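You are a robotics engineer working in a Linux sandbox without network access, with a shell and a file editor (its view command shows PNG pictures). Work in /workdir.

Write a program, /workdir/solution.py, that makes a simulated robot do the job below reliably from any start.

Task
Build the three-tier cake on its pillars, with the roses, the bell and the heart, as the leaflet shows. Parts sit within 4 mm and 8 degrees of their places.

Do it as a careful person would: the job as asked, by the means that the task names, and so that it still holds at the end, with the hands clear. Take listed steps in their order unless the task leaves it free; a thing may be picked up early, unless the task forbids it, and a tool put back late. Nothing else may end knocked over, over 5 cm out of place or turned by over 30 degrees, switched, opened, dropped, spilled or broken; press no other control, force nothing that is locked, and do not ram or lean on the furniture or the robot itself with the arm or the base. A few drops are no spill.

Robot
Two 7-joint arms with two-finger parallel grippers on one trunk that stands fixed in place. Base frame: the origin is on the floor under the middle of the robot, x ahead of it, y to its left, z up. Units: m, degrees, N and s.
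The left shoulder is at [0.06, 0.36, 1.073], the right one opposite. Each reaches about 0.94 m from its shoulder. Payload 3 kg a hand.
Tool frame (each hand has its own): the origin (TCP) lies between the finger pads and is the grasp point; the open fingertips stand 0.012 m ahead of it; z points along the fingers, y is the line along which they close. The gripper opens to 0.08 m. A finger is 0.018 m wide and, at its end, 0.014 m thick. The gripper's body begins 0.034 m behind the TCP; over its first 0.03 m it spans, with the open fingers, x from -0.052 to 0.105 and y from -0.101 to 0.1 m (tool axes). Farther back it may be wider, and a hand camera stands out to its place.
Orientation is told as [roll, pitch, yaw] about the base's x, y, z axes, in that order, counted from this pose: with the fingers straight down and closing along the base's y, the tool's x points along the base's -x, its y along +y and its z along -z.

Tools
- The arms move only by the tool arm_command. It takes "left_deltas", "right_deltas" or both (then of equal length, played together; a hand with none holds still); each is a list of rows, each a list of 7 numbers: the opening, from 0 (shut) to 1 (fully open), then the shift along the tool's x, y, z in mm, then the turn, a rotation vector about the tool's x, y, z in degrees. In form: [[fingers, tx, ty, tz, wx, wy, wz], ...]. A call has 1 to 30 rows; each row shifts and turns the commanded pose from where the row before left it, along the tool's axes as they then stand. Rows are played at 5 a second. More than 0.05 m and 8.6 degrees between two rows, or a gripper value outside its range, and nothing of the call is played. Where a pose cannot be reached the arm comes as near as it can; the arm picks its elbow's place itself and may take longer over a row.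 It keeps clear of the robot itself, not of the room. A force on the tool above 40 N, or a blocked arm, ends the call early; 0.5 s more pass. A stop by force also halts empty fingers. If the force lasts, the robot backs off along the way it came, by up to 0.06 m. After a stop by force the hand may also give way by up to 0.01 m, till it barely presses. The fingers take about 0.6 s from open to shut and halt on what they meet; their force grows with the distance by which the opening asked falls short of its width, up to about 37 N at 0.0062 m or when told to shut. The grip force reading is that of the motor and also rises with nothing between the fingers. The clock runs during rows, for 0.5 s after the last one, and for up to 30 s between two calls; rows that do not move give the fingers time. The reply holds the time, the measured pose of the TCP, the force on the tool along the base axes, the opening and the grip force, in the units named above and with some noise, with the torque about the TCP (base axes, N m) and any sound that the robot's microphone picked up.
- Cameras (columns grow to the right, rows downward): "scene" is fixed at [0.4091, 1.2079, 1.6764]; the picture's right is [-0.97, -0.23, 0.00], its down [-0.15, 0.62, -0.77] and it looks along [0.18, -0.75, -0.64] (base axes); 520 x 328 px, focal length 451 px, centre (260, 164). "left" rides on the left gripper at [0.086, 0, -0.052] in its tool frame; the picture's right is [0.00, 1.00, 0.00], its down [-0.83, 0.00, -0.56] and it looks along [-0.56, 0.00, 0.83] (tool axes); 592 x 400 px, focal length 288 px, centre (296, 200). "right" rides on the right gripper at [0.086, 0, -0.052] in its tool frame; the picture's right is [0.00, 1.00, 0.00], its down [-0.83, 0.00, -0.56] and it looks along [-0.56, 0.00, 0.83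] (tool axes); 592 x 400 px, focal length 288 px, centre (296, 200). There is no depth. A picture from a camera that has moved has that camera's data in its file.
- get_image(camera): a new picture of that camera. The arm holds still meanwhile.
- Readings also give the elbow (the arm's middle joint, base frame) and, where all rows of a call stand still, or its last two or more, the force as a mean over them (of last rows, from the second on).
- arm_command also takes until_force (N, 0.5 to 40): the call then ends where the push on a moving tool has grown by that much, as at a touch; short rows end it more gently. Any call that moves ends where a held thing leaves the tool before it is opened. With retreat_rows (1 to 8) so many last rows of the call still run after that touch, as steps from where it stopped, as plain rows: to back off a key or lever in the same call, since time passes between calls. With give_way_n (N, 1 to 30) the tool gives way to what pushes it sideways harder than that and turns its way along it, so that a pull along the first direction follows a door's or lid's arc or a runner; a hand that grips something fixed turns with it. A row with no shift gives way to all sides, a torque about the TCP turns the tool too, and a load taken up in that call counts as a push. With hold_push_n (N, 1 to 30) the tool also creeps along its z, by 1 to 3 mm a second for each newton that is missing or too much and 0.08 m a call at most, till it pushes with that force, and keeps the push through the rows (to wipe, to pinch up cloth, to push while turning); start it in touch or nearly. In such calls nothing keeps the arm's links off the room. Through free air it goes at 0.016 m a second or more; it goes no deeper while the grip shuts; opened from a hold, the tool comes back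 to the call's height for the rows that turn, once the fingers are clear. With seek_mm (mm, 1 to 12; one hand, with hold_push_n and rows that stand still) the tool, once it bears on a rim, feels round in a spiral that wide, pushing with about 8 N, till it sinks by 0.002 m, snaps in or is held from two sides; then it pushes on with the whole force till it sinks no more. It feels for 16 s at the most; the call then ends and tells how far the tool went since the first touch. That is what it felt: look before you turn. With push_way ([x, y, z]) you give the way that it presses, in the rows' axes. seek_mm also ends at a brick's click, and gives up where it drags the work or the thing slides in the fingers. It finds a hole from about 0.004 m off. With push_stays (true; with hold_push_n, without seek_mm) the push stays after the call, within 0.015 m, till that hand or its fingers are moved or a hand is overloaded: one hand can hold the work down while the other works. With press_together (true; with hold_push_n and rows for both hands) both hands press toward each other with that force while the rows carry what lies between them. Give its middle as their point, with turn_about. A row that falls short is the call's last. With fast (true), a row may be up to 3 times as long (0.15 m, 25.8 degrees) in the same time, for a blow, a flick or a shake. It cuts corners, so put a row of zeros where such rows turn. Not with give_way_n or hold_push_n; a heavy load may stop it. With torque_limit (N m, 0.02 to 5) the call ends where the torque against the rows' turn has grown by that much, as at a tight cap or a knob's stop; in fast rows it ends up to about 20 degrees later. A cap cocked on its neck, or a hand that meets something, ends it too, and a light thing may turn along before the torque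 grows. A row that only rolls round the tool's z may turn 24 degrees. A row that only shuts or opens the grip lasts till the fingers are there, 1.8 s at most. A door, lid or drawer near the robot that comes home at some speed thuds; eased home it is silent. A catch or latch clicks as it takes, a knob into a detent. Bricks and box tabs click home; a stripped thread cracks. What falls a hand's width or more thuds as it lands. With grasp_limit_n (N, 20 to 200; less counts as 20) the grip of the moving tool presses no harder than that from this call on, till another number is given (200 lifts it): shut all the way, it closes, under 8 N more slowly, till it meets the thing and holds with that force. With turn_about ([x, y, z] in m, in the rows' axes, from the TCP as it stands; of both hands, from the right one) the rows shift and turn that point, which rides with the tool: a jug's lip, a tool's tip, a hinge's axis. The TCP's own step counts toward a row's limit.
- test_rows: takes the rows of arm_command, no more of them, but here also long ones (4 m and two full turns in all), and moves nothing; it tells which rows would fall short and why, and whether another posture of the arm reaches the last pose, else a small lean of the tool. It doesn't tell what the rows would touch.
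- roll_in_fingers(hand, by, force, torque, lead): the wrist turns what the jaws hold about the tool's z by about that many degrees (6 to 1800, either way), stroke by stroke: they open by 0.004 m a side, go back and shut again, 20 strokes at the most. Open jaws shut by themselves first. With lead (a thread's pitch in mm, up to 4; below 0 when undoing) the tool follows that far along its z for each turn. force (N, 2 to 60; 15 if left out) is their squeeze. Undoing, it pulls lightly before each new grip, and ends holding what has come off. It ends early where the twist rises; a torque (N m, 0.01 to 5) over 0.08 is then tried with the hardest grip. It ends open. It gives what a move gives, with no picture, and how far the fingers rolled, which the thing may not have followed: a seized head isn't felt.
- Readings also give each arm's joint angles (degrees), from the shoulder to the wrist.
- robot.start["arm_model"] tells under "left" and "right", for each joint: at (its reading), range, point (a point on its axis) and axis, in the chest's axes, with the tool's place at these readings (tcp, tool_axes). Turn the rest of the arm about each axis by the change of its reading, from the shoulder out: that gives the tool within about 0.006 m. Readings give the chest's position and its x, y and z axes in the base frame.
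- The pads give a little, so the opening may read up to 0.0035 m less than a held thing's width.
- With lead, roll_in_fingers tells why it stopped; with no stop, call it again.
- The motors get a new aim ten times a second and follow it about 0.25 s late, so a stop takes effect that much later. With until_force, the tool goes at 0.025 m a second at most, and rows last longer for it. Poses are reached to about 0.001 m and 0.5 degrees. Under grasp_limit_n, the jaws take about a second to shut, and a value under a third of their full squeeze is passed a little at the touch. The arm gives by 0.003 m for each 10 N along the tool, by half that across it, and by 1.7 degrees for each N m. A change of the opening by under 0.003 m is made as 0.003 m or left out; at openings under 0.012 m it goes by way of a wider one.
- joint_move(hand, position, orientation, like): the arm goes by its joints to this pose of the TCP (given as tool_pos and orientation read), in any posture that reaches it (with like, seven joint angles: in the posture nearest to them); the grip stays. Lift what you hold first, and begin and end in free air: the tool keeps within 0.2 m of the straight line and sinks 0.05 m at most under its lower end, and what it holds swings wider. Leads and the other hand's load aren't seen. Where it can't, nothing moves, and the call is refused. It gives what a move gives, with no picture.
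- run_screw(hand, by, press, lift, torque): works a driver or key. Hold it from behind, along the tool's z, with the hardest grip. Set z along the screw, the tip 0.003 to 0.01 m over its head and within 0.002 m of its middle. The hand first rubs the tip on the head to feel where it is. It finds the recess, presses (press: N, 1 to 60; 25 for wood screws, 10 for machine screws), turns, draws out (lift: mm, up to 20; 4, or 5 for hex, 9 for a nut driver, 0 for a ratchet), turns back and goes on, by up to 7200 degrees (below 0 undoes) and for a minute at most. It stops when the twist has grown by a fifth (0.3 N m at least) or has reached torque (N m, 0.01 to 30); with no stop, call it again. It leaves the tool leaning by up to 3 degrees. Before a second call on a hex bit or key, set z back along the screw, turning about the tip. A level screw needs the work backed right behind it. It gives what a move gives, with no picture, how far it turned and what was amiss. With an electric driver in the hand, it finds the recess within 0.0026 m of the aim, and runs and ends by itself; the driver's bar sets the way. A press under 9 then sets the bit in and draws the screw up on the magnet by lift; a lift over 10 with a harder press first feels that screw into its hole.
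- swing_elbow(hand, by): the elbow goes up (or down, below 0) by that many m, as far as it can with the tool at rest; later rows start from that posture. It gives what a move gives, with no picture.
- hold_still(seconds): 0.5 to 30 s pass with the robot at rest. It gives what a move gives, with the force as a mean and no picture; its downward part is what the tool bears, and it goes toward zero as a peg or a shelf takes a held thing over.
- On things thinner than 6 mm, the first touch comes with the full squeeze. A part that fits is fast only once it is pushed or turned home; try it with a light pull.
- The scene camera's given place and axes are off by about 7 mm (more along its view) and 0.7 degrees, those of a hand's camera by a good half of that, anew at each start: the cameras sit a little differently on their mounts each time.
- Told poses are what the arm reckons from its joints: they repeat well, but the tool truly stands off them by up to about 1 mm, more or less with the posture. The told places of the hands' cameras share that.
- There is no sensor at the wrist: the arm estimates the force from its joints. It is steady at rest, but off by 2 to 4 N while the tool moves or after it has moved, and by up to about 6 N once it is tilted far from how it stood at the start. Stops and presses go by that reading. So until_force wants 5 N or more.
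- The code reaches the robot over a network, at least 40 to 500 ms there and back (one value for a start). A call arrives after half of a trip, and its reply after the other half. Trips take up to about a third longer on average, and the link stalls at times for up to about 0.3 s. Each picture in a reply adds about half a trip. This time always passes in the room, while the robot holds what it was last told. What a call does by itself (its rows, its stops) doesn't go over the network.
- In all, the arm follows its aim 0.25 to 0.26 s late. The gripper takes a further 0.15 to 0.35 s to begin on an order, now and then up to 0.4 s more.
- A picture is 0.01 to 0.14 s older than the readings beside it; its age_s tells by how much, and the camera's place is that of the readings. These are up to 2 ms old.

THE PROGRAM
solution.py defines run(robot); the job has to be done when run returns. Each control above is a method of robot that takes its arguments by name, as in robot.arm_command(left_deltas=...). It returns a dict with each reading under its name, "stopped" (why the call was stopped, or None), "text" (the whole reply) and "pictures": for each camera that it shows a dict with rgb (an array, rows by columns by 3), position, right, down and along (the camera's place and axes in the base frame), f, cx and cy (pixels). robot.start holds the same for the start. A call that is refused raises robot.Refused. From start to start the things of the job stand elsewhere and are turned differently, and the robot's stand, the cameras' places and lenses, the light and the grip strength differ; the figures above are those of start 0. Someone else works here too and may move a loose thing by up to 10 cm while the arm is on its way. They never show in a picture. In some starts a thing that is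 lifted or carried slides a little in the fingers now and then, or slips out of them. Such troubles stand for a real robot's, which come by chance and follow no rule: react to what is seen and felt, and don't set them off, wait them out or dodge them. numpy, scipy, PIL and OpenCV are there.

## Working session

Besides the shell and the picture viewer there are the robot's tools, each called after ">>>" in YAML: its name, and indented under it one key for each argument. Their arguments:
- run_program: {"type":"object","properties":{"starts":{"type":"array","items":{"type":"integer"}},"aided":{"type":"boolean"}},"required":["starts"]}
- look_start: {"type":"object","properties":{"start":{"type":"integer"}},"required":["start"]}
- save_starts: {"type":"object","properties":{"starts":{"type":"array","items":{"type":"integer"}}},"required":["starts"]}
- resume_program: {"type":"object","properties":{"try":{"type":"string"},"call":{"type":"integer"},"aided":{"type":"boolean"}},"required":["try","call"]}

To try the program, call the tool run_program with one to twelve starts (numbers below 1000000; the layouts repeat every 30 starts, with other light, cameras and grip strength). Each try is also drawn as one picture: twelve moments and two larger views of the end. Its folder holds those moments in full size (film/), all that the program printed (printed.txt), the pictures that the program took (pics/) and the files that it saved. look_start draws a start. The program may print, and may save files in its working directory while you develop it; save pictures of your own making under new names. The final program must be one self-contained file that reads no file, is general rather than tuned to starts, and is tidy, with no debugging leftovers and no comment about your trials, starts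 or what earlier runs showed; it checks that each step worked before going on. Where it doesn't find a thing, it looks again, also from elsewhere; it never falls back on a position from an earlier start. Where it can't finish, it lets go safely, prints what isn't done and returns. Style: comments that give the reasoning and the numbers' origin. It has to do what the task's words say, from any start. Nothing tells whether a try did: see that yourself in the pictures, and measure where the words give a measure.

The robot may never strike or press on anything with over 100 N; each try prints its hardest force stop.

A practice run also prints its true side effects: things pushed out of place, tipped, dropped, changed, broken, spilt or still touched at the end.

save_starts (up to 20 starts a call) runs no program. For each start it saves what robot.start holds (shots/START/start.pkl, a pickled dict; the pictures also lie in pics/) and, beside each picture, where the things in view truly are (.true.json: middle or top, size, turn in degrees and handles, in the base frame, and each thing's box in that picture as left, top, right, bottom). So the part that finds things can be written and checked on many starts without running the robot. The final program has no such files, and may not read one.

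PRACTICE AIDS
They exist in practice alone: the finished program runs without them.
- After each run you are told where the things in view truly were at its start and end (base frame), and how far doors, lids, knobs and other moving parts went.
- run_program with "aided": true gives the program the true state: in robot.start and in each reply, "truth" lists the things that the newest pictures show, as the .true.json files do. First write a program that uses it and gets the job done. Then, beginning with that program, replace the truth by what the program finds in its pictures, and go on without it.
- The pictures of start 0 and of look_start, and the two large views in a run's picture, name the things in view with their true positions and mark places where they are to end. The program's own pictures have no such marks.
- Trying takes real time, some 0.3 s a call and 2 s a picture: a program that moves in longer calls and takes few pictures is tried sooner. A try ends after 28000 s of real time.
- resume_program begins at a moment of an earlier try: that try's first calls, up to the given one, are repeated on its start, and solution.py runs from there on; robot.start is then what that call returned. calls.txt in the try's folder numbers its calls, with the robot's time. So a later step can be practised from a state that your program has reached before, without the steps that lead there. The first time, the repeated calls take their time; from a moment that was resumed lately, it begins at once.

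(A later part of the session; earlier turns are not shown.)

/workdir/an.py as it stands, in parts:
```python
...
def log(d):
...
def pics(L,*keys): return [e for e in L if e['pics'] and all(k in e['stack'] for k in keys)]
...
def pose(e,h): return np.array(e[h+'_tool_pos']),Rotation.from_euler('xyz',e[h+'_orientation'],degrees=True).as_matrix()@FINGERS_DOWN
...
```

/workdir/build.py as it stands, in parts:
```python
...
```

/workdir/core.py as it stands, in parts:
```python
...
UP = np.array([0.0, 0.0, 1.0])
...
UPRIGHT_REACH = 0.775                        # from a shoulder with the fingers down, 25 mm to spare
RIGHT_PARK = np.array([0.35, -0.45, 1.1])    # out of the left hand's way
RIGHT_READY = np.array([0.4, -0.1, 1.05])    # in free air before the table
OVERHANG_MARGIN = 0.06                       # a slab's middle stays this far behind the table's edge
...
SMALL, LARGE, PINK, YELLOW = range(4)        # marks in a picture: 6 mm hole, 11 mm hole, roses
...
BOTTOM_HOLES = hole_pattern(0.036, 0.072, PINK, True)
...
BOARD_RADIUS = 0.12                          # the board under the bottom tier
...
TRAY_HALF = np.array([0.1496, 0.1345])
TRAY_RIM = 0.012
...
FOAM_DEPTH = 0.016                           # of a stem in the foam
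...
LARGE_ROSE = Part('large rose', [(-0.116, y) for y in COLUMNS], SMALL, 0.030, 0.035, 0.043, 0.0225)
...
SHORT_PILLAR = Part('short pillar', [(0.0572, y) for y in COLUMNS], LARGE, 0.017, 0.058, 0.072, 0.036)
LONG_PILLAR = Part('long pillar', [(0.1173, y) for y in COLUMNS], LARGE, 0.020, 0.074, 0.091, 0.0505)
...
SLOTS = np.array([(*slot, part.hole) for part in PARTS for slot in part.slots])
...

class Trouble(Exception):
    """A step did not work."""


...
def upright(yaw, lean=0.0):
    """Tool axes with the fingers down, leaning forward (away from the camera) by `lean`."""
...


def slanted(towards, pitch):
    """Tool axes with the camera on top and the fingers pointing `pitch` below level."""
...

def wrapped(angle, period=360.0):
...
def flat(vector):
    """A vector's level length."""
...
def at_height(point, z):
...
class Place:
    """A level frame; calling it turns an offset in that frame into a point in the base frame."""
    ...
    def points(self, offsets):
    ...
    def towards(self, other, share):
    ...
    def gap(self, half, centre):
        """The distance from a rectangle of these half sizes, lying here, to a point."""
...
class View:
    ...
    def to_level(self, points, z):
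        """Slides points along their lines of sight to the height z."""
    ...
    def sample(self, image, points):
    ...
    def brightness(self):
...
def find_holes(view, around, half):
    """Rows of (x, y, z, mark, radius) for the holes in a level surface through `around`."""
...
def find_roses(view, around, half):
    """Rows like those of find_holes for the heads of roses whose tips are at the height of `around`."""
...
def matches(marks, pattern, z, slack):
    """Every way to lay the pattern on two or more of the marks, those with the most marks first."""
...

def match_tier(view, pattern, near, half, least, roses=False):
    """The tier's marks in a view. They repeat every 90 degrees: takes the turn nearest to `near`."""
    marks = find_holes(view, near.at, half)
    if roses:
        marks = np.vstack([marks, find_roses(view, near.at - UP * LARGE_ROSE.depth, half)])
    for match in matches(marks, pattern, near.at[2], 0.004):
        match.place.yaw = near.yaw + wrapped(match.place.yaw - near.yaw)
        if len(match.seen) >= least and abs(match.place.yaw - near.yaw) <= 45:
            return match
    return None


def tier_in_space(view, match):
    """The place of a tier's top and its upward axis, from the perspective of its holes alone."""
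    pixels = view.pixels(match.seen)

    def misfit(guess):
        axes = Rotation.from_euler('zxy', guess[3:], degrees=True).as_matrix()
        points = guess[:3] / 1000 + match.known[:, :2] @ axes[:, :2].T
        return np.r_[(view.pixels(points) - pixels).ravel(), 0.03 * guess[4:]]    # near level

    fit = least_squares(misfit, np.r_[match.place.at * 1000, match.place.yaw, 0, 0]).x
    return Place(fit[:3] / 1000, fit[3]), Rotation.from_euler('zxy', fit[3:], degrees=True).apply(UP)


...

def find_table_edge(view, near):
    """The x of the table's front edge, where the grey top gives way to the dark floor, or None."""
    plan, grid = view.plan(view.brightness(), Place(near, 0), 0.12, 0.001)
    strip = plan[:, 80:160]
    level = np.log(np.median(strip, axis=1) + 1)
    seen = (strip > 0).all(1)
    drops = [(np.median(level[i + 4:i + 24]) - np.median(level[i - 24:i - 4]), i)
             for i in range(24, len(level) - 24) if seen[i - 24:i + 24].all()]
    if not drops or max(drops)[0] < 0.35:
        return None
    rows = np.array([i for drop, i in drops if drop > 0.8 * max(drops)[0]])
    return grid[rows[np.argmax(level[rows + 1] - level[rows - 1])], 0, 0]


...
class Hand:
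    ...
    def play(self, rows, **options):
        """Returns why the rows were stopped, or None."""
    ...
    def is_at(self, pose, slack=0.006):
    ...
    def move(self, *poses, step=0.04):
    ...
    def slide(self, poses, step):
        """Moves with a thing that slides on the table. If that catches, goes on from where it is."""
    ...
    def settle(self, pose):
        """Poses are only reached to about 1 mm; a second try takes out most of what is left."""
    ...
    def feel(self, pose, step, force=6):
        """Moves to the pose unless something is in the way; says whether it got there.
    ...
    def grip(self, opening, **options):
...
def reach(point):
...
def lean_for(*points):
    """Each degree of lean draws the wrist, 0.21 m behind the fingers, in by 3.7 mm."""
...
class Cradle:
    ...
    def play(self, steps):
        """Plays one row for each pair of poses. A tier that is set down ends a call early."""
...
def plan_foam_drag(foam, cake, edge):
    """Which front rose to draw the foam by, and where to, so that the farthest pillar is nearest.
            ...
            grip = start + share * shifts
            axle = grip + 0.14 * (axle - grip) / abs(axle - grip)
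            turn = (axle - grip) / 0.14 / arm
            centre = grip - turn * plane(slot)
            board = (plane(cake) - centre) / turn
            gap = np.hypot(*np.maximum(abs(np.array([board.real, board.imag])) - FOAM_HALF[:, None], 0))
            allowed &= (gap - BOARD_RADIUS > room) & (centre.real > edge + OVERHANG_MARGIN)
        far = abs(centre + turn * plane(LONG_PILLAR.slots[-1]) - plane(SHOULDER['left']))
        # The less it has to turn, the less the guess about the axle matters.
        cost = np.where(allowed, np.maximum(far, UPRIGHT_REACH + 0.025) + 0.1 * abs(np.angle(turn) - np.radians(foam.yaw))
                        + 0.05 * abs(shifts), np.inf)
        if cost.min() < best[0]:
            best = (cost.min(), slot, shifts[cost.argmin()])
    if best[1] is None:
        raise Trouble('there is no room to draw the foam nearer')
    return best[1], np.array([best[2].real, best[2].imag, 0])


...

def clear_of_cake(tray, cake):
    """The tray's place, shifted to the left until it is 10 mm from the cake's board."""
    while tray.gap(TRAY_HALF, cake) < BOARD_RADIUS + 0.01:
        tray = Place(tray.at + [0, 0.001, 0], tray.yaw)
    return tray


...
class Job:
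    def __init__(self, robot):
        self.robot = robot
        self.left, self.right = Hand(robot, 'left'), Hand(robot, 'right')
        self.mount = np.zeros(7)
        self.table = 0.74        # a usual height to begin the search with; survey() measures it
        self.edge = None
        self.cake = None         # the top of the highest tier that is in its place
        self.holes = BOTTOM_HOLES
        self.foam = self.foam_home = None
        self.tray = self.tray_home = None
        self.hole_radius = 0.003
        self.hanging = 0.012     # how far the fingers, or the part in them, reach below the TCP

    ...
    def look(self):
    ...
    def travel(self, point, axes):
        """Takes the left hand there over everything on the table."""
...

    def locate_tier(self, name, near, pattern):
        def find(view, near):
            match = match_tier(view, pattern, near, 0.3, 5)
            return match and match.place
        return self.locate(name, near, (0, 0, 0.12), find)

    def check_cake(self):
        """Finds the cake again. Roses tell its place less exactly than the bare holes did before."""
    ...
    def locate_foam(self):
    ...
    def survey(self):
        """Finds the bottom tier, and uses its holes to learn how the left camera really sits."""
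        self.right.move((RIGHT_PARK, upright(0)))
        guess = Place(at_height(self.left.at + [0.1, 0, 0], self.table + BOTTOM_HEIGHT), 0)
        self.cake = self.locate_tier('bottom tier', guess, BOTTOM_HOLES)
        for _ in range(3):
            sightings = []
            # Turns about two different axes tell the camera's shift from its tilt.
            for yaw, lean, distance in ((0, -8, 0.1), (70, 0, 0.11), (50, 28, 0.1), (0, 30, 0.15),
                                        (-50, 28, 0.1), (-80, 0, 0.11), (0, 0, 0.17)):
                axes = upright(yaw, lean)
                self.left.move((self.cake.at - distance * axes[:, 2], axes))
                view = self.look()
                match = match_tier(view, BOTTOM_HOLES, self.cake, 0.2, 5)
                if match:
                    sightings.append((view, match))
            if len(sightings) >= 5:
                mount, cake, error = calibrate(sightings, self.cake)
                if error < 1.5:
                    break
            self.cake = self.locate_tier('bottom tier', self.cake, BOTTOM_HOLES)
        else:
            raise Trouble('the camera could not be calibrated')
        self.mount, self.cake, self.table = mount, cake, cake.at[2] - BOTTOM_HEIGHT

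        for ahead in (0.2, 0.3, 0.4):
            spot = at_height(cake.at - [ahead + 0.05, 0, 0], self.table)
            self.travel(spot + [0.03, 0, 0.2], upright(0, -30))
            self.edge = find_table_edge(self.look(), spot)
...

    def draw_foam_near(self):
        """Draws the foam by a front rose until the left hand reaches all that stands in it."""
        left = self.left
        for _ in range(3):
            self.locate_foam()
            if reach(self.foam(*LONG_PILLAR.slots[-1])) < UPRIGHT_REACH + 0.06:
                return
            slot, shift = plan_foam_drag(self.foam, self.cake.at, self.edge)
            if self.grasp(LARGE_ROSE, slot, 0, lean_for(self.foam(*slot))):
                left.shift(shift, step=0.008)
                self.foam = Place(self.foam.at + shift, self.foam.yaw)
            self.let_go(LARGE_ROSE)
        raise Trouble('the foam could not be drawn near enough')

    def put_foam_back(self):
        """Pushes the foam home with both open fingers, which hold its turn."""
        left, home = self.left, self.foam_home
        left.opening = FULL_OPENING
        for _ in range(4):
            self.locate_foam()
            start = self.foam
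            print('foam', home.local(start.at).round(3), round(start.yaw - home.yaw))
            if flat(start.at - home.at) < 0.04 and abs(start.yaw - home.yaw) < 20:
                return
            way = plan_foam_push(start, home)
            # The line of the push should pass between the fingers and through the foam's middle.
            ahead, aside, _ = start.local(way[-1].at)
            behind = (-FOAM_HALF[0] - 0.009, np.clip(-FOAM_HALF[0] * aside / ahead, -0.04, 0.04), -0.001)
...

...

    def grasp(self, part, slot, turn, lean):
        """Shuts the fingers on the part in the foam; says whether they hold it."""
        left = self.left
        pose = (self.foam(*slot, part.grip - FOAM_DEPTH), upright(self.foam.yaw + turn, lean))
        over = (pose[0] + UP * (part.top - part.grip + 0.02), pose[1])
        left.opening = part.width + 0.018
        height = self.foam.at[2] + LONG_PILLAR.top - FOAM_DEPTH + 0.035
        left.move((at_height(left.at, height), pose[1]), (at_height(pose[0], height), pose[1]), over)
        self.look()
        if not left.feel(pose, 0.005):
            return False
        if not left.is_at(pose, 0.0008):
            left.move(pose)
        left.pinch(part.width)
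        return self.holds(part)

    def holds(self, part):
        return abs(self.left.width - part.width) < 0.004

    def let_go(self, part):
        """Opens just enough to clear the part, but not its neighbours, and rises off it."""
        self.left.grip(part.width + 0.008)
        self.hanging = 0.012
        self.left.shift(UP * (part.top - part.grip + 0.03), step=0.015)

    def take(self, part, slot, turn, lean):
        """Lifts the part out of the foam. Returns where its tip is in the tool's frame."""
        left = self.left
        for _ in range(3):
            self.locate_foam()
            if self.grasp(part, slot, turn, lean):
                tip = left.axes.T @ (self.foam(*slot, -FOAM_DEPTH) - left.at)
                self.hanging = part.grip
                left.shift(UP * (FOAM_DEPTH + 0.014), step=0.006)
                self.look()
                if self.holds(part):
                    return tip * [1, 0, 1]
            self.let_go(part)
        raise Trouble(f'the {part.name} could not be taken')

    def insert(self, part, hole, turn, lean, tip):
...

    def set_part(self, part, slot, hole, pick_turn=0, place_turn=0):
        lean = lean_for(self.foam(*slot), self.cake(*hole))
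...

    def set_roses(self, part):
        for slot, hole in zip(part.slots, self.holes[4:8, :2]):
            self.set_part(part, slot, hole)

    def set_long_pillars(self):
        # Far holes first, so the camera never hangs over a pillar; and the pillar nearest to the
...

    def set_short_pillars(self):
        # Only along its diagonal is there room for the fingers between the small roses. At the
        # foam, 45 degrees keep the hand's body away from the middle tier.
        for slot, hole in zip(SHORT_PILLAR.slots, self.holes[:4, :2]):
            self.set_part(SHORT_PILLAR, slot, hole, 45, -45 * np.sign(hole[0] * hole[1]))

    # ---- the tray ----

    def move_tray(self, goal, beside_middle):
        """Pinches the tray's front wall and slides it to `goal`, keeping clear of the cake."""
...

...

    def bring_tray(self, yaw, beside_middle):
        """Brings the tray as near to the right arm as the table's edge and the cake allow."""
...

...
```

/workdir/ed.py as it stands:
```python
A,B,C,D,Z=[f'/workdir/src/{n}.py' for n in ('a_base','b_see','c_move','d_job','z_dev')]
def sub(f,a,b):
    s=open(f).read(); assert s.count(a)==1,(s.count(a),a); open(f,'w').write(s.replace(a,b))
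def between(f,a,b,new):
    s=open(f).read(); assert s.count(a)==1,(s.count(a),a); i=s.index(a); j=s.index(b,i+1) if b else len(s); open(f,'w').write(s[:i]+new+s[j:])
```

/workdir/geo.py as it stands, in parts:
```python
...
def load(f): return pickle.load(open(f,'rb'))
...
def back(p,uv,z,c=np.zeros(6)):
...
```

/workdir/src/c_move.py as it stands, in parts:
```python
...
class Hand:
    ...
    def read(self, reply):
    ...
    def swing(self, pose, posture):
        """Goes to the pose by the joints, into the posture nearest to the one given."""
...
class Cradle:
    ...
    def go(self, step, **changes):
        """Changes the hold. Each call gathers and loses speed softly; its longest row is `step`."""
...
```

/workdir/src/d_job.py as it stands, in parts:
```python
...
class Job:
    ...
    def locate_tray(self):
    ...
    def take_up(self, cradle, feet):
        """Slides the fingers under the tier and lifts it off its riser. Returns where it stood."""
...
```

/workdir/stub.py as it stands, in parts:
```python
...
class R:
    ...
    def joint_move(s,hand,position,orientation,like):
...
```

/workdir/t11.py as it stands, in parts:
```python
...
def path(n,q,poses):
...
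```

View /workdir/runs/033_start0/film.png

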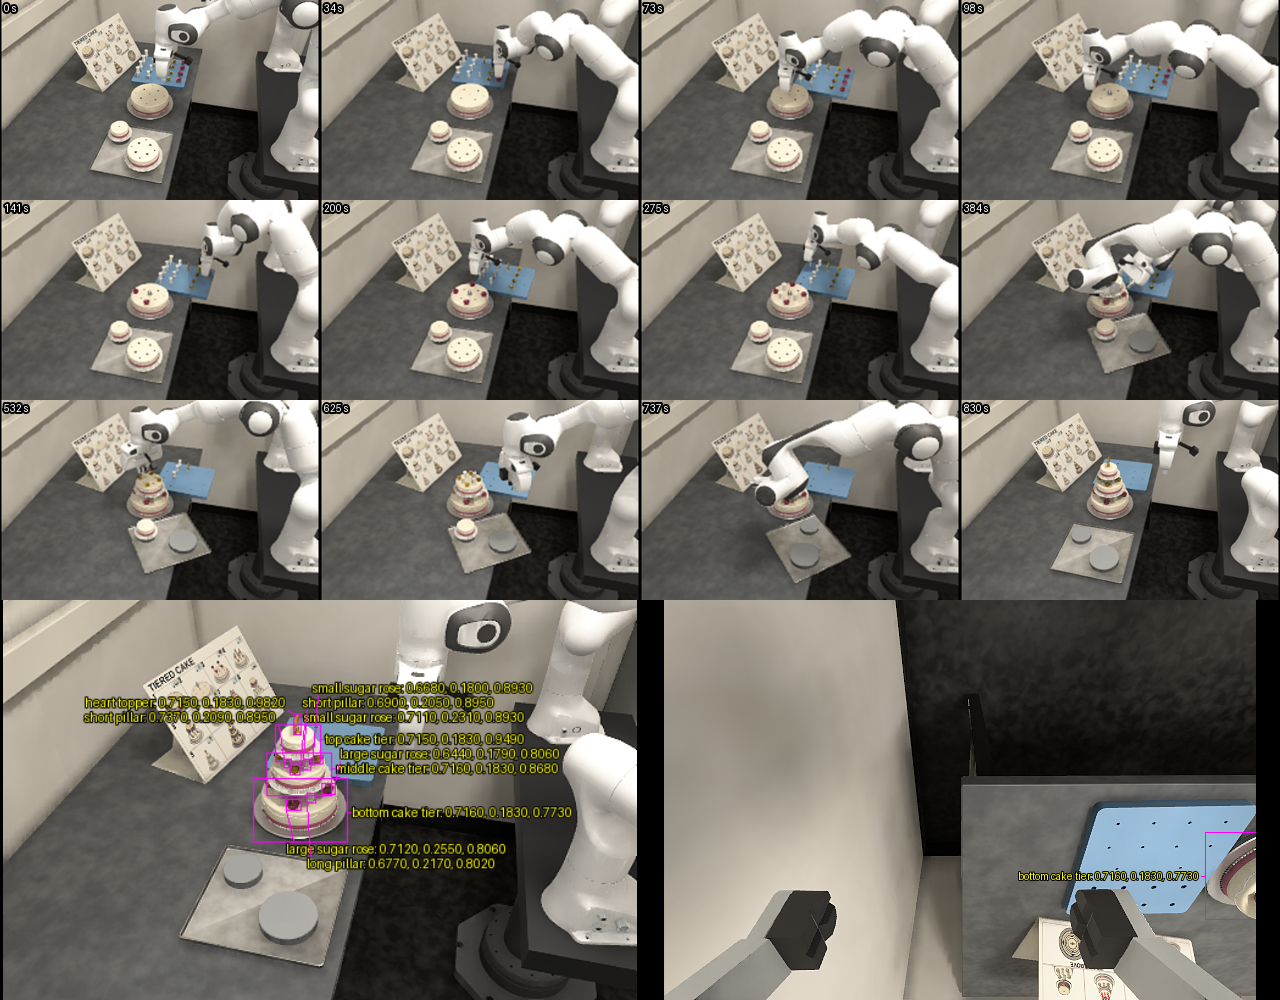

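```bash
cd /workdir && cat > t22.py <<'E'
from an import *
for s in (0,3,10,14,16,19,25):
    L=log(f'033_start{s}'); st=L[-1]['state']
    print(s,'cake',st['cake'][0][:2].round(3),round(st['cake'][1]),'home',st['tray_home'][0][:2].round(3),round(st['tray_home'][1]),'gap',round(Place(*st['tray_home']).gap(TRAY_HALF,st['cake'][0])-0.12,3))
    last=None
    for e in L:
        if 'state' in e and 'tray' in e['state'] and e['state']['step']=='putting the tray back':
            t=e['state']['tray']; k=(tuple(t[0][:2].round(3)),round(t[1]))
            if k!=last: print('    ',e['n'],e['stack'][:2],np.array(k[0]),k[1],np.round(e.get('left_joint angles',[0])).astype(int)); last=k
E
python3 t22.py
```

```text
0 cake [0.714 0.184] 3 home [0.7   0.495] 1 gap 0.057
     468 ['move', 'travel'] [0.572 0.432] -48 [ 41 -19 -58 137 -20  55 -52]
     470 ['move', 'travel'] [0.564 0.44 ] -49 [  88  -42 -123  139  -69   37 -117]
     474 ['grip', 'move_tray'] [0.7   0.495] 1 [ 110  -47 -131  127  -66   38  -61]
3 cake [0.761 0.195] 2 home [0.741 0.505] 2 gap 0.057
     473 ['move', 'travel'] [0.578 0.409] -49 [ 22 -12 -37 137  -9  53 -57]
     475 ['move', 'travel'] [0.577 0.41 ] -49 [  20   26  -34  142   44   21 -191]
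     479 ['grip', 'move_tray'] [0.741 0.505] 2 [  27   43  -38  121   51   33 -137]
10 cake [0.737 0.202] 13 home [0.725 0.517] -3 gap 0.06
     471 ['move', 'travel'] [0.576 0.454] -38 [ 25 -15 -44 138 -13  54 -48]
14 cake [0.748 0.234] -2 home [0.77  0.555] 7 gap 0.062
     466 ['move', 'travel'] [0.575 0.452] -50 [ 35 -14 -54 135 -14  54 -60]
     468 ['move', 'travel'] [0.574 0.454] -50 [  97  -36 -131  137  -59   31 -126]
     472 ['grip', 'move_tray'] [0.77  0.555] 7 [ 123  -48 -142  113  -49   37  -69]
16 cake [0.741 0.186] 8 home [0.746 0.556] 10 gap 0.109
     495 ['move', 'travel'] [0.577 0.42 ] -42 [ 21 -14 -36 139 -10  53 -51]
     497 ['move', 'travel'] [0.578 0.421] -43 [  20   25  -34  144   43   20 -186]
     501 ['grip', 'move_tray'] [0.746 0.556] 10 [  24   45  -39  118   51   36 -130]
     507 ['move', 'travel'] [0.747 0.523] -1 [  26   42  -40  120   48   36 -139]
     511 ['grip', 'move_tray'] [0.746 0.556] 10 [  25   46  -40  118   51   36 -131]
19 cake [0.744 0.204] 14 home [0.724 0.561] 10 gap 0.1
     464 ['move', 'travel'] [0.575 0.451] -36 [ 50 -29 -66 138 -30  59 -32]
     470 ['grip', 'move_tray'] [0.724 0.561] 10 [  99  -63 -120  119  -76   53  -53]
25 cake [0.765 0.182] 3 home [0.78  0.511] 14 gap 0.061
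     470 ['move', 'travel'] [0.579 0.395] -48 [ 37 -17 -49 138 -16  54 -49]
     472 ['move', 'travel'] [0.573 0.401] -48 [ 100  -34 -130  142  -61   28 -116]
     478 ['move', 'travel'] [0.58  0.394] -48 [ 106  -31 -134  142  -56   26 -117]
```

```bash
cd /workdir && cat > t22.py <<'E'
from an import *
for s in (0,3,10,12,14,16,17,19,25):
    L=log(f'033_start{s}'); o=f'{s}'
    for step in ('the middle tier','the top tier'):
        es=[e for e in L if 'state' in e and e['state'].get('step')==step and 'move_tray' in e['stack'] and 'left_joint angles' in e]
        if es:
            J=np.array([e['left_joint angles'] for e in es]); o+=f" | {len(es)} j1 {J[:,0].min():.0f}..{J[:,0].max():.0f} j3 {J[:,2].min():.0f}..{J[:,2].max():.0f} j7 {J[:,6].min():.0f} F {max(np.linalg.norm(e['left_force']) for e in es):.0f}"
    print(o)
L=log('033_start12')
for e in L[-4:]: print(e['n'],e['call'],e['stack'][:2],e.get('left_tool_pos'),e.get('left_orientation'),e.get('left_joint angles'))
E
python3 t22.py; tail -3 runs/033_start12/printed.txt
```

```text
0 | 7 j1 -38..-31 j3 24..55 j7 26 F 4 | 7 j1 -20..34 j3 -22..2 j7 -168 F 2
3 | 7 j1 -35..-27 j3 22..54 j7 30 F 3 | 20 j1 -27..33 j3 -20..11 j7 -160 F 10
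10 | 7 j1 -37..-29 j3 20..54 j7 26 F 5 | 7 j1 -46..16 j3 -9..26 j7 -145 F 4
12 | 7 j1 -41..-36 j3 21..53 j7 22 F 7
14 | 7 j1 -42..-32 j3 21..53 j7 20 F 3 | 7 j1 -58..8 j3 -5..37 j7 -152 F 3
16 | 8 j1 -34..-22 j3 18..54 j7 31 F 3 | 7 j1 -56..14 j3 -5..39 j7 -139 F 3
17 | 8 j1 -43..-38 j3 24..52 j7 19 F 7
19 | 8 j1 -36..-29 j3 20..53 j7 27 F 4 | 7 j1 -21..32 j3 -20..2 j7 -156 F 4
25 | 9 j1 -29..-24 j3 20..50 j7 32 F 5 | 7 j1 -18..38 j3 -22..5 j7 -162 F 3
239 arm_command ['move', 'shift'] [0.7386, 0.4025, 0.9516] [0.4, 49.9, 86.4] [-31.8, 43.1, 22.4, 81.8, 33.0, 77.0, 60.1]
240 joint_move ['swing', 'set_tier'] [0.7386, 0.4025, 0.9516] [0.4, 49.9, 86.4] [-31.8, 43.1, 22.3, 81.7, 33.0, 77.0, 60.1]
241 arm_command ['move', 'set_tier'] [0.7386, 0.4024, 0.9516] [0.4, 49.9, 86.4] [-31.8, 43.1, 22.3, 81.7, 33.0, 77.0, 60.1]
242 arm_command ['move', 'shift'] [0.7383, 0.4029, 1.0008] [0.4, 49.9, 86.5] [-32.2, 39.5, 22.6, 80.5, 33.5, 80.8, 62.8]
middle tier short -0.2 [-0.4  0.7  0.3]
Stopped: it found no way there; nothing moved. Not done: the middle tier, the small roses, the short pillars, the top tier, the heart, putting the tray back, putting the foam back
calls 243
```

```bash
cd /workdir && python3 - <<'E'
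import json,glob
for s in (0,5,9):
    seen={}
    for f in glob.glob(f'shots/{s}/pics/*.true.json'):
        for t in json.load(open(f))['things']:
            seen[(t['name'],tuple(t.get('centre',t.get('top',[]))))]=(t.get('yaw'),t.get('size'))
    print(s,[(k[0][:11],v[0]) for k,v in sorted(seen.items())])
print(t)
E
```

```text
0 [('bottom cake', -87.0), ('large sugar', -89.0), ('large sugar', -89.0), ('large sugar', -89.0), ('large sugar', -89.0), ('long pillar', -89.0), ('long pillar', -89.0), ('long pillar', -89.0), ('middle cake', -89.0), ('short pilla', -89.0), ('short pilla', -89.0), ('short pilla', -89.0), ('small sugar', -89.0), ('small sugar', -89.0), ('small sugar', -89.0), ('top cake ti', -89.0)]
5 [('bottom cake', -96.0), ('large sugar', -87.0), ('large sugar', -87.0), ('large sugar', -87.0), ('large sugar', -87.0), ('long pillar', -87.0), ('long pillar', -87.0), ('long pillar', -87.0), ('middle cake', -103.0), ('short pilla', -87.0), ('short pilla', -87.0), ('short pilla', -87.0), ('small sugar', -87.0), ('small sugar', -87.0), ('small sugar', -87.0), ('top cake ti', -103.0)]
9 [('bottom cake', -89.0), ('large sugar', -93.0), ('large sugar', -93.0), ('large sugar', -93.0), ('large sugar', -93.0), ('long pillar', -93.0), ('long pillar', -93.0), ('long pillar', -93.0), ('middle cake', -80.0), ('short pilla', -93.0), ('short pilla', -93.0), ('short pilla', -93.0), ('small sugar', -93.0), ('small sugar', -93.0), ('small sugar', -93.0), ('top cake ti', -80.0)]
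{'name': 'large sugar rose', 'centre': [0.592, -0.221, 0.766], 'size': [0.031, 0.031, 0.043], 'yaw': -93.0, 'tilt': 2, 'foot_top_z': [0.743, 0.788], 'box': [0, 99, 19, 124]}
```

```bash
cd /workdir && cp -r src src_033 && cat > e1.py <<'E'
from ed import *
# ---- A: survey tolerance
between(B,'def match_tier(','def tier_in_space','''def match_tier(view, pattern, near, half, least, roses=False, doubt=0.0):
    """The tier's marks in a view; its height may be off by `doubt`. The marks repeat every
    90 degrees: takes the turn nearest to that of `near`."""
    marks = find_holes(view, near.at, half)
    if roses:
        marks = np.vstack([marks, find_roses(view, near.at - UP * LARGE_ROSE.depth, half)])
    found = []
    for rise in np.arange(-doubt, doubt + 0.001, 0.006):
        raised = np.c_[view.to_level(marks[:, :3], marks[:, 2:3] + rise), marks[:, 3:]]
        for match in matches(raised, pattern, near.at[2] + rise, 0.004):
            match.place.yaw = near.yaw + wrapped(match.place.yaw - near.yaw)
            if len(match.seen) >= least and abs(match.place.yaw - near.yaw) <= 45:
                found.append(match)
    return min(found, key=lambda match: (-len(match.seen), match.error), default=None)


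''')
sub(D,'''    def locate_tier(self, name, near, pattern):
        def find(view, near):
            match = match_tier(view, pattern, near, 0.3, 5)
''','''    def locate_tier(self, name, near, pattern, doubt=0.0):
        def find(view, near):
            match = match_tier(view, pattern, near, 0.3, 5, doubt=doubt)
''')
sub(D,"self.cake = self.locate_tier('bottom tier', guess, BOTTOM_HOLES)","self.cake = self.locate_tier('bottom tier', guess, BOTTOM_HOLES, doubt)")
sub(D,"self.cake = self.locate_tier('bottom tier', self.cake, BOTTOM_HOLES)","self.cake = self.locate_tier('bottom tier', self.cake, BOTTOM_HOLES, doubt)")
sub(D,"match_tier(view, BOTTOM_HOLES, self.cake, 0.2, 5)","match_tier(view, BOTTOM_HOLES, self.cake, 0.2, 5, doubt=doubt)")
sub(D,"        guess = Place(at_height(self.left.at + [0.1","        doubt = 0.024    # in height: the table's and, until it is calibrated, the camera's\n        guess = Place(at_height(self.left.at + [0.1")
# ---- B: tip
sub(A,"class Trouble(","""# Half the outline of a stem's pointed end, as (height, radius), for each size of hole.
TIP_OUTLINE = {SMALL: [(-0.0005, 0.0006), (0.0023, 0.0025), (0.009, 0.0025)],
               LARGE: [(-0.0025, 0.001), (0.0035, 0.0048), (0.013, 0.005)]}
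HOVER = 0.035                                # a tip this high hides no hole, even if it has slid down


class Trouble(""")
sub(A,"its tip\n\n\n# Half","its tip\n# Half")
sub(B,"def find_table_edge(",'''def foam_has_moved(view, foam, around):
    """Whether the marks about a point are plainly not where they were."""
    marks = np.vstack([find_holes(view, around, 0.12), find_roses(view, around - UP * FOAM_DEPTH, 0.12)])
    gaps = np.linalg.norm(marks[:, None, :2] - foam.points(SLOTS)[:, :2], axis=2)
    return len(marks) > 1 and np.median(gaps.min(1)) > 0.003


def find_tip(view, near, hole):
    """How far a stem's tip is beside and above `near`, by its outline; zero if that isn't plain."""
    cell, side = 0.0003, np.cross(UP, near - view.at) / flat(near - view.at)
    grid = near + cell * (np.arange(-100, 65)[:, None, None] * UP + np.arange(-40, 41)[:, None] * side)
    face = np.log(np.dstack([view.sample(colour + 10.0, grid) for colour in np.moveaxis(view.rgb, 2, 0)]))
    # White on cream differs more in hue than in brightness.
    face = cv2.GaussianBlur(3 * face - 2 * face.mean(2, keepdims=True), (0, 0), 1.3)
    slope = np.stack(np.gradient(face, axis=(0, 1)), -1)
    outline = np.array(TIP_OUTLINE[hole]) / cell
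    rows, columns = np.mgrid[15:120, 24:57]    # from 25 mm below to 6 mm above, and 5 mm aside
    score = 1.0
    for way in (1, -1):
        for start, end in zip(outline * [1, way], outline[1:] * [1, way]):
            along = (end - start) / np.linalg.norm(end - start)
            edge = np.linalg.norm(slope @ [along[1], -along[0]], axis=2) - np.linalg.norm(slope @ along, axis=2)
            edge = np.sqrt(np.clip(edge, 0, 0.1))
            steps = np.linspace(start, end, 12).round().astype(int)
            score = score * np.mean([edge[rows + i, columns + j] for i, j in steps], 0) ** 0.5
    best = np.argmax(score)
    find_tip.score = score.max()
    return (grid[rows.flat[best], columns.flat[best]] - near) * (score.max() > 0.06)


def find_table_edge(''')
between(D,"    def grasp(self","    def set_part(",'''    def grasp(self, part, slot, turn, lean):
        """Shuts the fingers on the part in the foam; says whether they hold it."""
        left = self.left
        point, axes = self.foam(*slot, part.grip - FOAM_DEPTH), upright(self.foam.yaw + turn, lean)
        left.opening = part.width + 0.018
        height = self.foam.at[2] + LONG_PILLAR.top - FOAM_DEPTH + 0.035
        left.move((at_height(left.at, height), axes), (at_height(point, height), axes))
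        if foam_has_moved(self.look(), self.foam, self.foam(*slot)):
            print('foam has moved')
            return False
        left.move((point + UP * (part.top - part.grip + 0.02), axes))
        if not left.feel((point, axes), 0.005):
            return False
        if not left.is_at((point, axes), 0.0008):
            left.move((point, axes))
        left.pinch(part.width)
        return self.holds(part)

    def holds(self, part):
        return abs(self.left.width - part.width) < 0.004

    def let_go(self, part):
        """Opens just enough to clear the part, but not its neighbours, and rises off it."""
        self.left.grip(part.width + 0.008)
        self.hanging = 0.012
        self.left.shift(UP * (part.top - part.grip + 0.03), step=0.015)

    def take(self, part, slot, turn, lean):
        """Lifts the part out of the foam. Returns where its tip is in the tool's frame."""
        left = self.left
        for _ in range(4):
            self.locate_foam()
            if self.grasp(part, slot, turn, lean):
                self.hanging = part.grip + 0.015
                left.shift(UP * (FOAM_DEPTH + HOVER), step=0.008)
                # However the part leans, its tip has risen straight out of the hole. Measuring that
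                # hole as the one in the cake will be measured cancels the camera's errors.
                view = self.look()
                holes = find_holes(view, self.foam(*slot), 0.01)
                tip = at_height(holes[0] if len(holes) else self.foam(*slot), left.at[2] - part.grip)
                slid = -find_tip(view, tip, part.hole)[2]
                if self.holds(part) and slid < 0.004:
                    return left.axes.T @ (tip - left.at)
                print('slid at the lift', part.name, round(slid * 1000), round(left.width * 1000))
                if self.holds(part):    # by its very top: it goes back for a new grip
                    left.feel((left.at - UP * (HOVER + FOAM_DEPTH - slid - 0.003), left.axes), 0.002, 5)
            self.let_go(part)
        raise Trouble(f'the {part.name} could not be taken')

    def enter(self, part, mouth, axes):
        """Feels the tip into a hole, at whose mouth it is with the hand at `mouth`; says if it is in.

        At 5 mm a second the late stop adds 4 N at most. The second push is for a tip that has only
        glanced off the rim. A stem that leans in the fingers would bind further down, so the last
        part of the way is left to its weight; the fingertips stay 3 mm over the icing.
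        """
        left = self.left
        left.settle((mouth + 0.006 * UP, axes))
        deep = (mouth - UP * min(0.018, part.grip - 0.015), axes)
        for _ in range(2):
            if not left.play(left.rows([deep], 0.001), until_force=5):
                break
        return left.at[2] < mouth[2] - 0.012

    def insert(self, part, hole, turn, lean, tip):
        left = self.left
        # The pointed tips find a hole from 2 mm off.
        nudges = [(0, 0), (0, 0), (1, 0), (-1, 0), (0, 1), (0, -1), (2, 0), (-2, 0), (1, 1), (-1, -1)]
        for nudge in nudges:
            axes = upright(self.cake.yaw + turn, lean)
            self.travel(self.cake(*hole, HOVER) - axes @ tip, axes)
            view = self.look()
            if not self.holds(part):
                raise Trouble(f'the {part.name} has slipped out')
            holes = find_holes(view, self.cake(*hole), 0.014)
            if not len(holes):
                print('no hole', part.name)
                self.check_cake()
                continue
            off = find_tip(view, left.at + left.axes @ tip, part.hole)
            if np.linalg.norm(off) > 0.003:
                print('slid on the way', part.name, (off * 1000).round())
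            mouth = holes[0, :3] - axes @ (tip + 0.0025 * np.array([*nudge, 0])) - off * (np.linalg.norm(off) > 0.003)
            left.move((at_height(mouth, left.at[2]), axes))
            if self.enter(part, mouth, axes):
                self.let_go(part)
                if len(find_holes(self.look(), self.cake(*hole), 0.008)):
                    raise Trouble(f'the {part.name} is not in its hole')
                return
            print('missed', part.name, hole)
            left.shift(0.015 * UP, step=0.006)
        raise Trouble(f'the {part.name} did not go into its hole')

''')
between(D,"    def set_roses(","    def set_long_pillars",'''    def set_roses(self, part):
        for slot, hole in zip(part.slots, self.holes[4:8, :2]):
            self.set_part(part, slot, hole, self.twists.get(slot, 0))

''')
between(D,"    def set_short_pillars(","    # ---- the tray",'''    def set_short_pillars(self):
        # Only along its diagonal is there room for the fingers between the small roses. Turned to
        # the right, the hand's body points at the cake, so then it takes the pillars far from it.
        for index, hole, turn in zip((3, 0, 1, 2), self.holes[:4, :2], (-45, 45, 45, -45)):
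            self.set_part(SHORT_PILLAR, SHORT_PILLAR.slots[index], hole, turn, turn)

''')
sub(D,"        self.tray = self.tray_home = None\n","        self.twists = {}         # of the roses by which the foam was drawn, against the foam\n        self.tray = self.tray_home = None\n")
# ---- C: foam
between(D,"    def draw_foam_near(","    def put_foam_back",'''    def draw_foam_near(self):
        """Draws the foam by a front rose until the left hand reaches all that stands in it."""
        left = self.left
        for _ in range(3):
            start = self.foam
            if reach(start(*LONG_PILLAR.slots[-1])) < LEANING_REACH:
                return
            slot, shift = plan_foam_drag(start, self.cake.at, self.edge)
            held = self.grasp(LARGE_ROSE, slot, 0, lean_for(start(*slot)))
            if held:
                left.slide([(left.at + shift, left.axes)], 0.008)
                self.foam = Place(start.at + shift, start.yaw)
            self.let_go(LARGE_ROSE)
            self.locate_foam()
            if held:
                self.twists[slot] = self.twists.get(slot, 0) + start.yaw - self.foam.yaw
        raise Trouble('the foam could not be drawn near enough')

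''')
sub(A,"RIGHT_PARK =","LEANING_REACH = 0.855                        # with the fingers leaning outward by 18 degrees\nRIGHT_PARK =")
sub(C,"""        # The less it has to turn, the less the guess about the axle matters.
        cost = np.where(allowed, np.maximum(far, UPRIGHT_REACH + 0.025) + 0.1 * abs(np.angle(turn) - np.radians(foam.yaw))
                        + 0.05 * abs(shifts), np.inf)
""","""        # The less it has to turn, the less the guess about the axle matters, and the less it goes
        # aside, the easier it is pushed back.
        effort = 0.1 * abs(np.angle(turn) - np.radians(foam.yaw)) + 0.05 * abs(shifts) + 0.15 * abs(shifts.imag)
        cost = np.where(allowed, np.maximum(far, UPRIGHT_REACH + 0.025) + effort, np.inf)
""")
# ---- D: tray
between(C,"def clear_of_cake(",None,'''def clear_of_cake(tray, cake, room=0.01):
    """The tray's place, shifted to the left until there is that much room to the cake's board."""
    while tray.gap(TRAY_HALF, cake) < BOARD_RADIUS + room:
        tray = Place(tray.at + [0, 0.001, 0], tray.yaw)
    return tray


''')
between(D,"    def move_tray(","    def bring_tray",'''    def move_tray(self, goal, hand_turn, beside_middle=False, slack=0.015):
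        """Pinches the tray's front wall and slides it to `goal`, keeping clear of the cake."""
        def pinch(tray, lift=0.0):
            # While the middle tier is there, the wall is free only near its right end, and the
            # hand leans to lift its camera over the cake. Fingertips are 6 mm down the wall.
            axes = upright(tray.yaw + hand_turn, -25 * beside_middle)
            return tray(0.0013 - TRAY_HALF[0], -0.1045 * beside_middle, 0.0065 + lift), axes

''')
E
python3 - <<'E'
import sys; sys.path.insert(0,'/workdir')
from core import *
print(np.allclose(slanted(10-90,65),upright(10+90,-25)))
E
```

```text
True
```

```bash
cd /workdir && python3 - <<'E'
s=open('e1.py').read()
s=s[:s.index('between(D,"    def move_tray(')]
s+='''between(D,"    def move_tray(","    # ---- the upper tiers",\'\'\'    def move_tray(self, goal, hand_turn, beside_middle=False, slack=0.015):
        """Pinches the tray's front wall and slides it to `goal`, keeping clear of the cake."""
        def pinch(tray, lift=0.0):
            # While the middle tier is there, the wall is free only near its right end, and the
            # hand leans to lift its camera over the cake. Fingertips are 6 mm down the wall.
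            axes = upright(tray.yaw + hand_turn, -25 * beside_middle)
            return tray(0.0013 - TRAY_HALF[0], -0.1045 * beside_middle, 0.0065 + lift), axes

        def on_the_way(share):
            # A tray that is turned lags in the pinch, so it gets more room in the middle of its way.
            # There its front is also raised a little, lest the hand press it onto the table.
            middle = np.sin(np.pi * share)
            room = 0.01 + 0.0005 * abs(goal.yaw - self.tray.yaw) * middle
            return pinch(clear_of_cake(self.tray.towards(goal, share), self.cake.at, room), 0.0015 * middle)

        left = self.left
        for _ in range(4):
            left.opening = 0.026
            self.travel(*pinch(self.tray, 0.025))
            if left.feel(pinch(self.tray), 0.005):
                left.grip(0, grasp_limit_n=200)
                if 0.001 < left.width < 0.006:
                    left.slide([on_the_way(share) for share in np.linspace(0, 1, 17)[1:]], 0.012)
                    self.tray = goal
                left.grip(0.026)
            left.shift(0.03 * UP)
            self.locate_tray()
            print('tray', (1000 * (self.tray.at - goal.at)[:2]).round(), round(self.tray.yaw - goal.yaw))
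            if flat(self.tray.at - goal.at) < slack and abs(self.tray.yaw - goal.yaw) < 330 * slack:
                return
        raise Trouble('the tray could not be moved')

    def bring_tray(self, yaw, hand_turn, beside_middle=False):
        """Brings the tray as near to the right arm as the table's edge and the cake allow."""
        if self.tray is None:
            self.tray = Place(at_height(self.cake.at + [0, 0.32, 0], self.table + TRAY_RIM), 0)
        self.locate_tray()
        self.tray_home = self.tray_home or self.tray
        spot = Place([self.edge + OVERHANG_MARGIN, self.cake.at[1], self.tray.at[2]], yaw)
        self.move_tray(clear_of_cake(spot, self.cake.at), hand_turn, beside_middle)

    def put_tray_back(self):
        """Turns the tray back first, away from the cake, and then pushes it straight home."""
        home = Place(self.tray_home.at + [0, 0.01, 0], self.tray_home.yaw)
        self.locate_tray()
        self.move_tray(Place([self.tray.at[0], *home.at[1:]], home.yaw), 90, slack=0.03)
        self.move_tray(home, 90, slack=0.025)

\'\'\')
sub(D,"self.bring_tray(35, True)","self.bring_tray(35, 90, beside_middle=True)")
sub(D,"self.bring_tray(15 - turn, False)","self.bring_tray(15 - turn, -90)")
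# ---- E: exit
between(D,"        cradle.go(0.03, rise=(0.03, 0.01)","    def set_middle_tier",\'\'\'        self.right.shift(-0.13 * self.right.axes[:, 2])
        self.right.shift(0.06 * UP)
        self.right.swing((RIGHT_READY, upright(0)), self.right.first_posture)
        self.right.move((RIGHT_PARK, upright(0)))
        self.left.move((self.left.at + 0.04 * UP, self.left.axes), (self.left.at + [-0.05, 0, 0.04], upright(60)))
        self.park()

\'\'\')
sub(D,"    def locate(self,",\'\'\'    def park(self):
        """Takes the left hand into free air, and its arm back into its first posture."""
        self.travel(LEFT_PARK, upright(0))
        self.left.swing((LEFT_PARK, upright(0)), self.left.first_posture)

    def locate(self,\'\'\')
sub(D,"    job.travel(np.array([0.45, 0.3, 1.1]), upright(0))\\n","    job.park()\\n")
sub(A,"RIGHT_PARK =","LEFT_PARK = np.array([0.48, 0.3, 1.1])\\nRIGHT_PARK =")
between(C,"        self.read(self.robot.joint_move(","def reach(",\'\'\'        for _ in range(3):
            try:
                self.read(self.robot.joint_move(hand=self.name, position=pose[0].tolist(),
                                                orientation=orientation.tolist(), like=list(posture)))
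            except self.robot.Refused:
                print('swing refused', self.name)
            if self.is_at(pose):
                return
            self.shift([-0.03, 0, 0.03])    # there may be a way from elsewhere
        raise Trouble(f'the {self.name} arm did not swing to {pose[0].round(3)}')


\'\'\')
sub(D,"        self.take_up(cradle, feet)\\n","        self.look()\\n        self.take_up(cradle, feet)\\n")
sub(D,"if flat(start.at - home.at) < 0.04 and","if flat(start.at - home.at) < 0.043 and")
'''
open('e1.py','w').write(s)
E
python3 e1.py && python3 build.py && cat > t23.py <<'E'
from an import *
import time
n=0;bad=0
for s in (0,3,10,12,14,16,17,19,20,25):
    L=log(f'033_start{s}')
    for e in pics(L,'grasp'):
        foam=Place(*e['state']['foam']); v=view(e); n+=1
        a=foam_has_moved(v,foam,foam(*e['loc']['slot'])); f2=Place(foam.at+[0.02,0.015,0],foam.yaw); b=foam_has_moved(v,f2,foam(*e['loc']['slot']))
        if a or not b: print(s,e['n'],e['loc']['part'],a,b)
print(n)
# survey tolerance on start 7
L=log('033_start7')
for e in pics(L)[:12]:
    v=view(e); t=time.time(); m=match_tier(v,BOTTOM_HOLES,Place([0.727,0.2,0.8065],-9),0.3,5,doubt=0.024); print(e['n'],m and (len(m.seen),m.place.at.round(3),round(m.place.yaw),round(m.error*1000,2)),round(time.time()-t,2))
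E
python3 t23.py
```

```text
0 133 long pillar False False
0 150 long pillar False False
0 167 long pillar False False
0 184 long pillar False False
3 128 long pillar False False
3 145 long pillar False False
3 161 long pillar False False
3 178 long pillar False False
10 133 long pillar False False
10 149 long pillar False False
10 166 long pillar False False
10 183 long pillar False False
12 121 long pillar False False
12 139 long pillar False False
12 157 long pillar False False
12 175 long pillar False False
14 135 long pillar False False
14 152 long pillar False False
14 169 long pillar False False
14 187 long pillar False False
16 156 long pillar False False
16 173 long pillar False False
16 190 long pillar False False
16 207 long pillar False False
17 123 long pillar False False
17 139 long pillar False False
17 157 long pillar False False
17 175 long pillar False False
19 128 long pillar False False
19 146 long pillar False False
19 163 long pillar False False
19 180 long pillar False False
20 129 long pillar False False
20 146 long pillar False False
20 164 long pillar False False
20 180 long pillar False False
25 129 long pillar False False
25 147 long pillar False False
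25 165 long pillar False False
164
3 (9, array([0.728, 0.195, 0.818]), -9, np.float64(0.32)) 0.19
5 (9, array([0.729, 0.194, 0.818]), -9, np.float64(0.24)) 0.13
7 (9, array([0.727, 0.194, 0.818]), -9, np.float64(0.59)) 0.11
9 (9, array([0.729, 0.195, 0.818]), -9, np.float64(0.76)) 0.11
11 (9, array([0.732, 0.199, 0.818]), -9, np.float64(0.44)) 0.11
13 (9, array([0.727, 0.191, 0.818]), -9, np.float64(1.32)) 0.1
15 (9, array([0.721, 0.194, 0.818]), -9, np.float64(0.76)) 0.11
17 (9, array([0.718, 0.203, 0.818]), -9, np.float64(1.67)) 0.1
19 (9, array([0.722, 0.198, 0.818]), -9, np.float64(0.47)) 0.11
21 (9, array([0.728, 0.194, 0.818]), -9, np.float64(0.43)) 0.13
23 (9, array([0.727, 0.195, 0.818]), -9, np.float64(0.55)) 0.11
25 (9, array([0.729, 0.195, 0.818]), -9, np.float64(0.76)) 0.11
```

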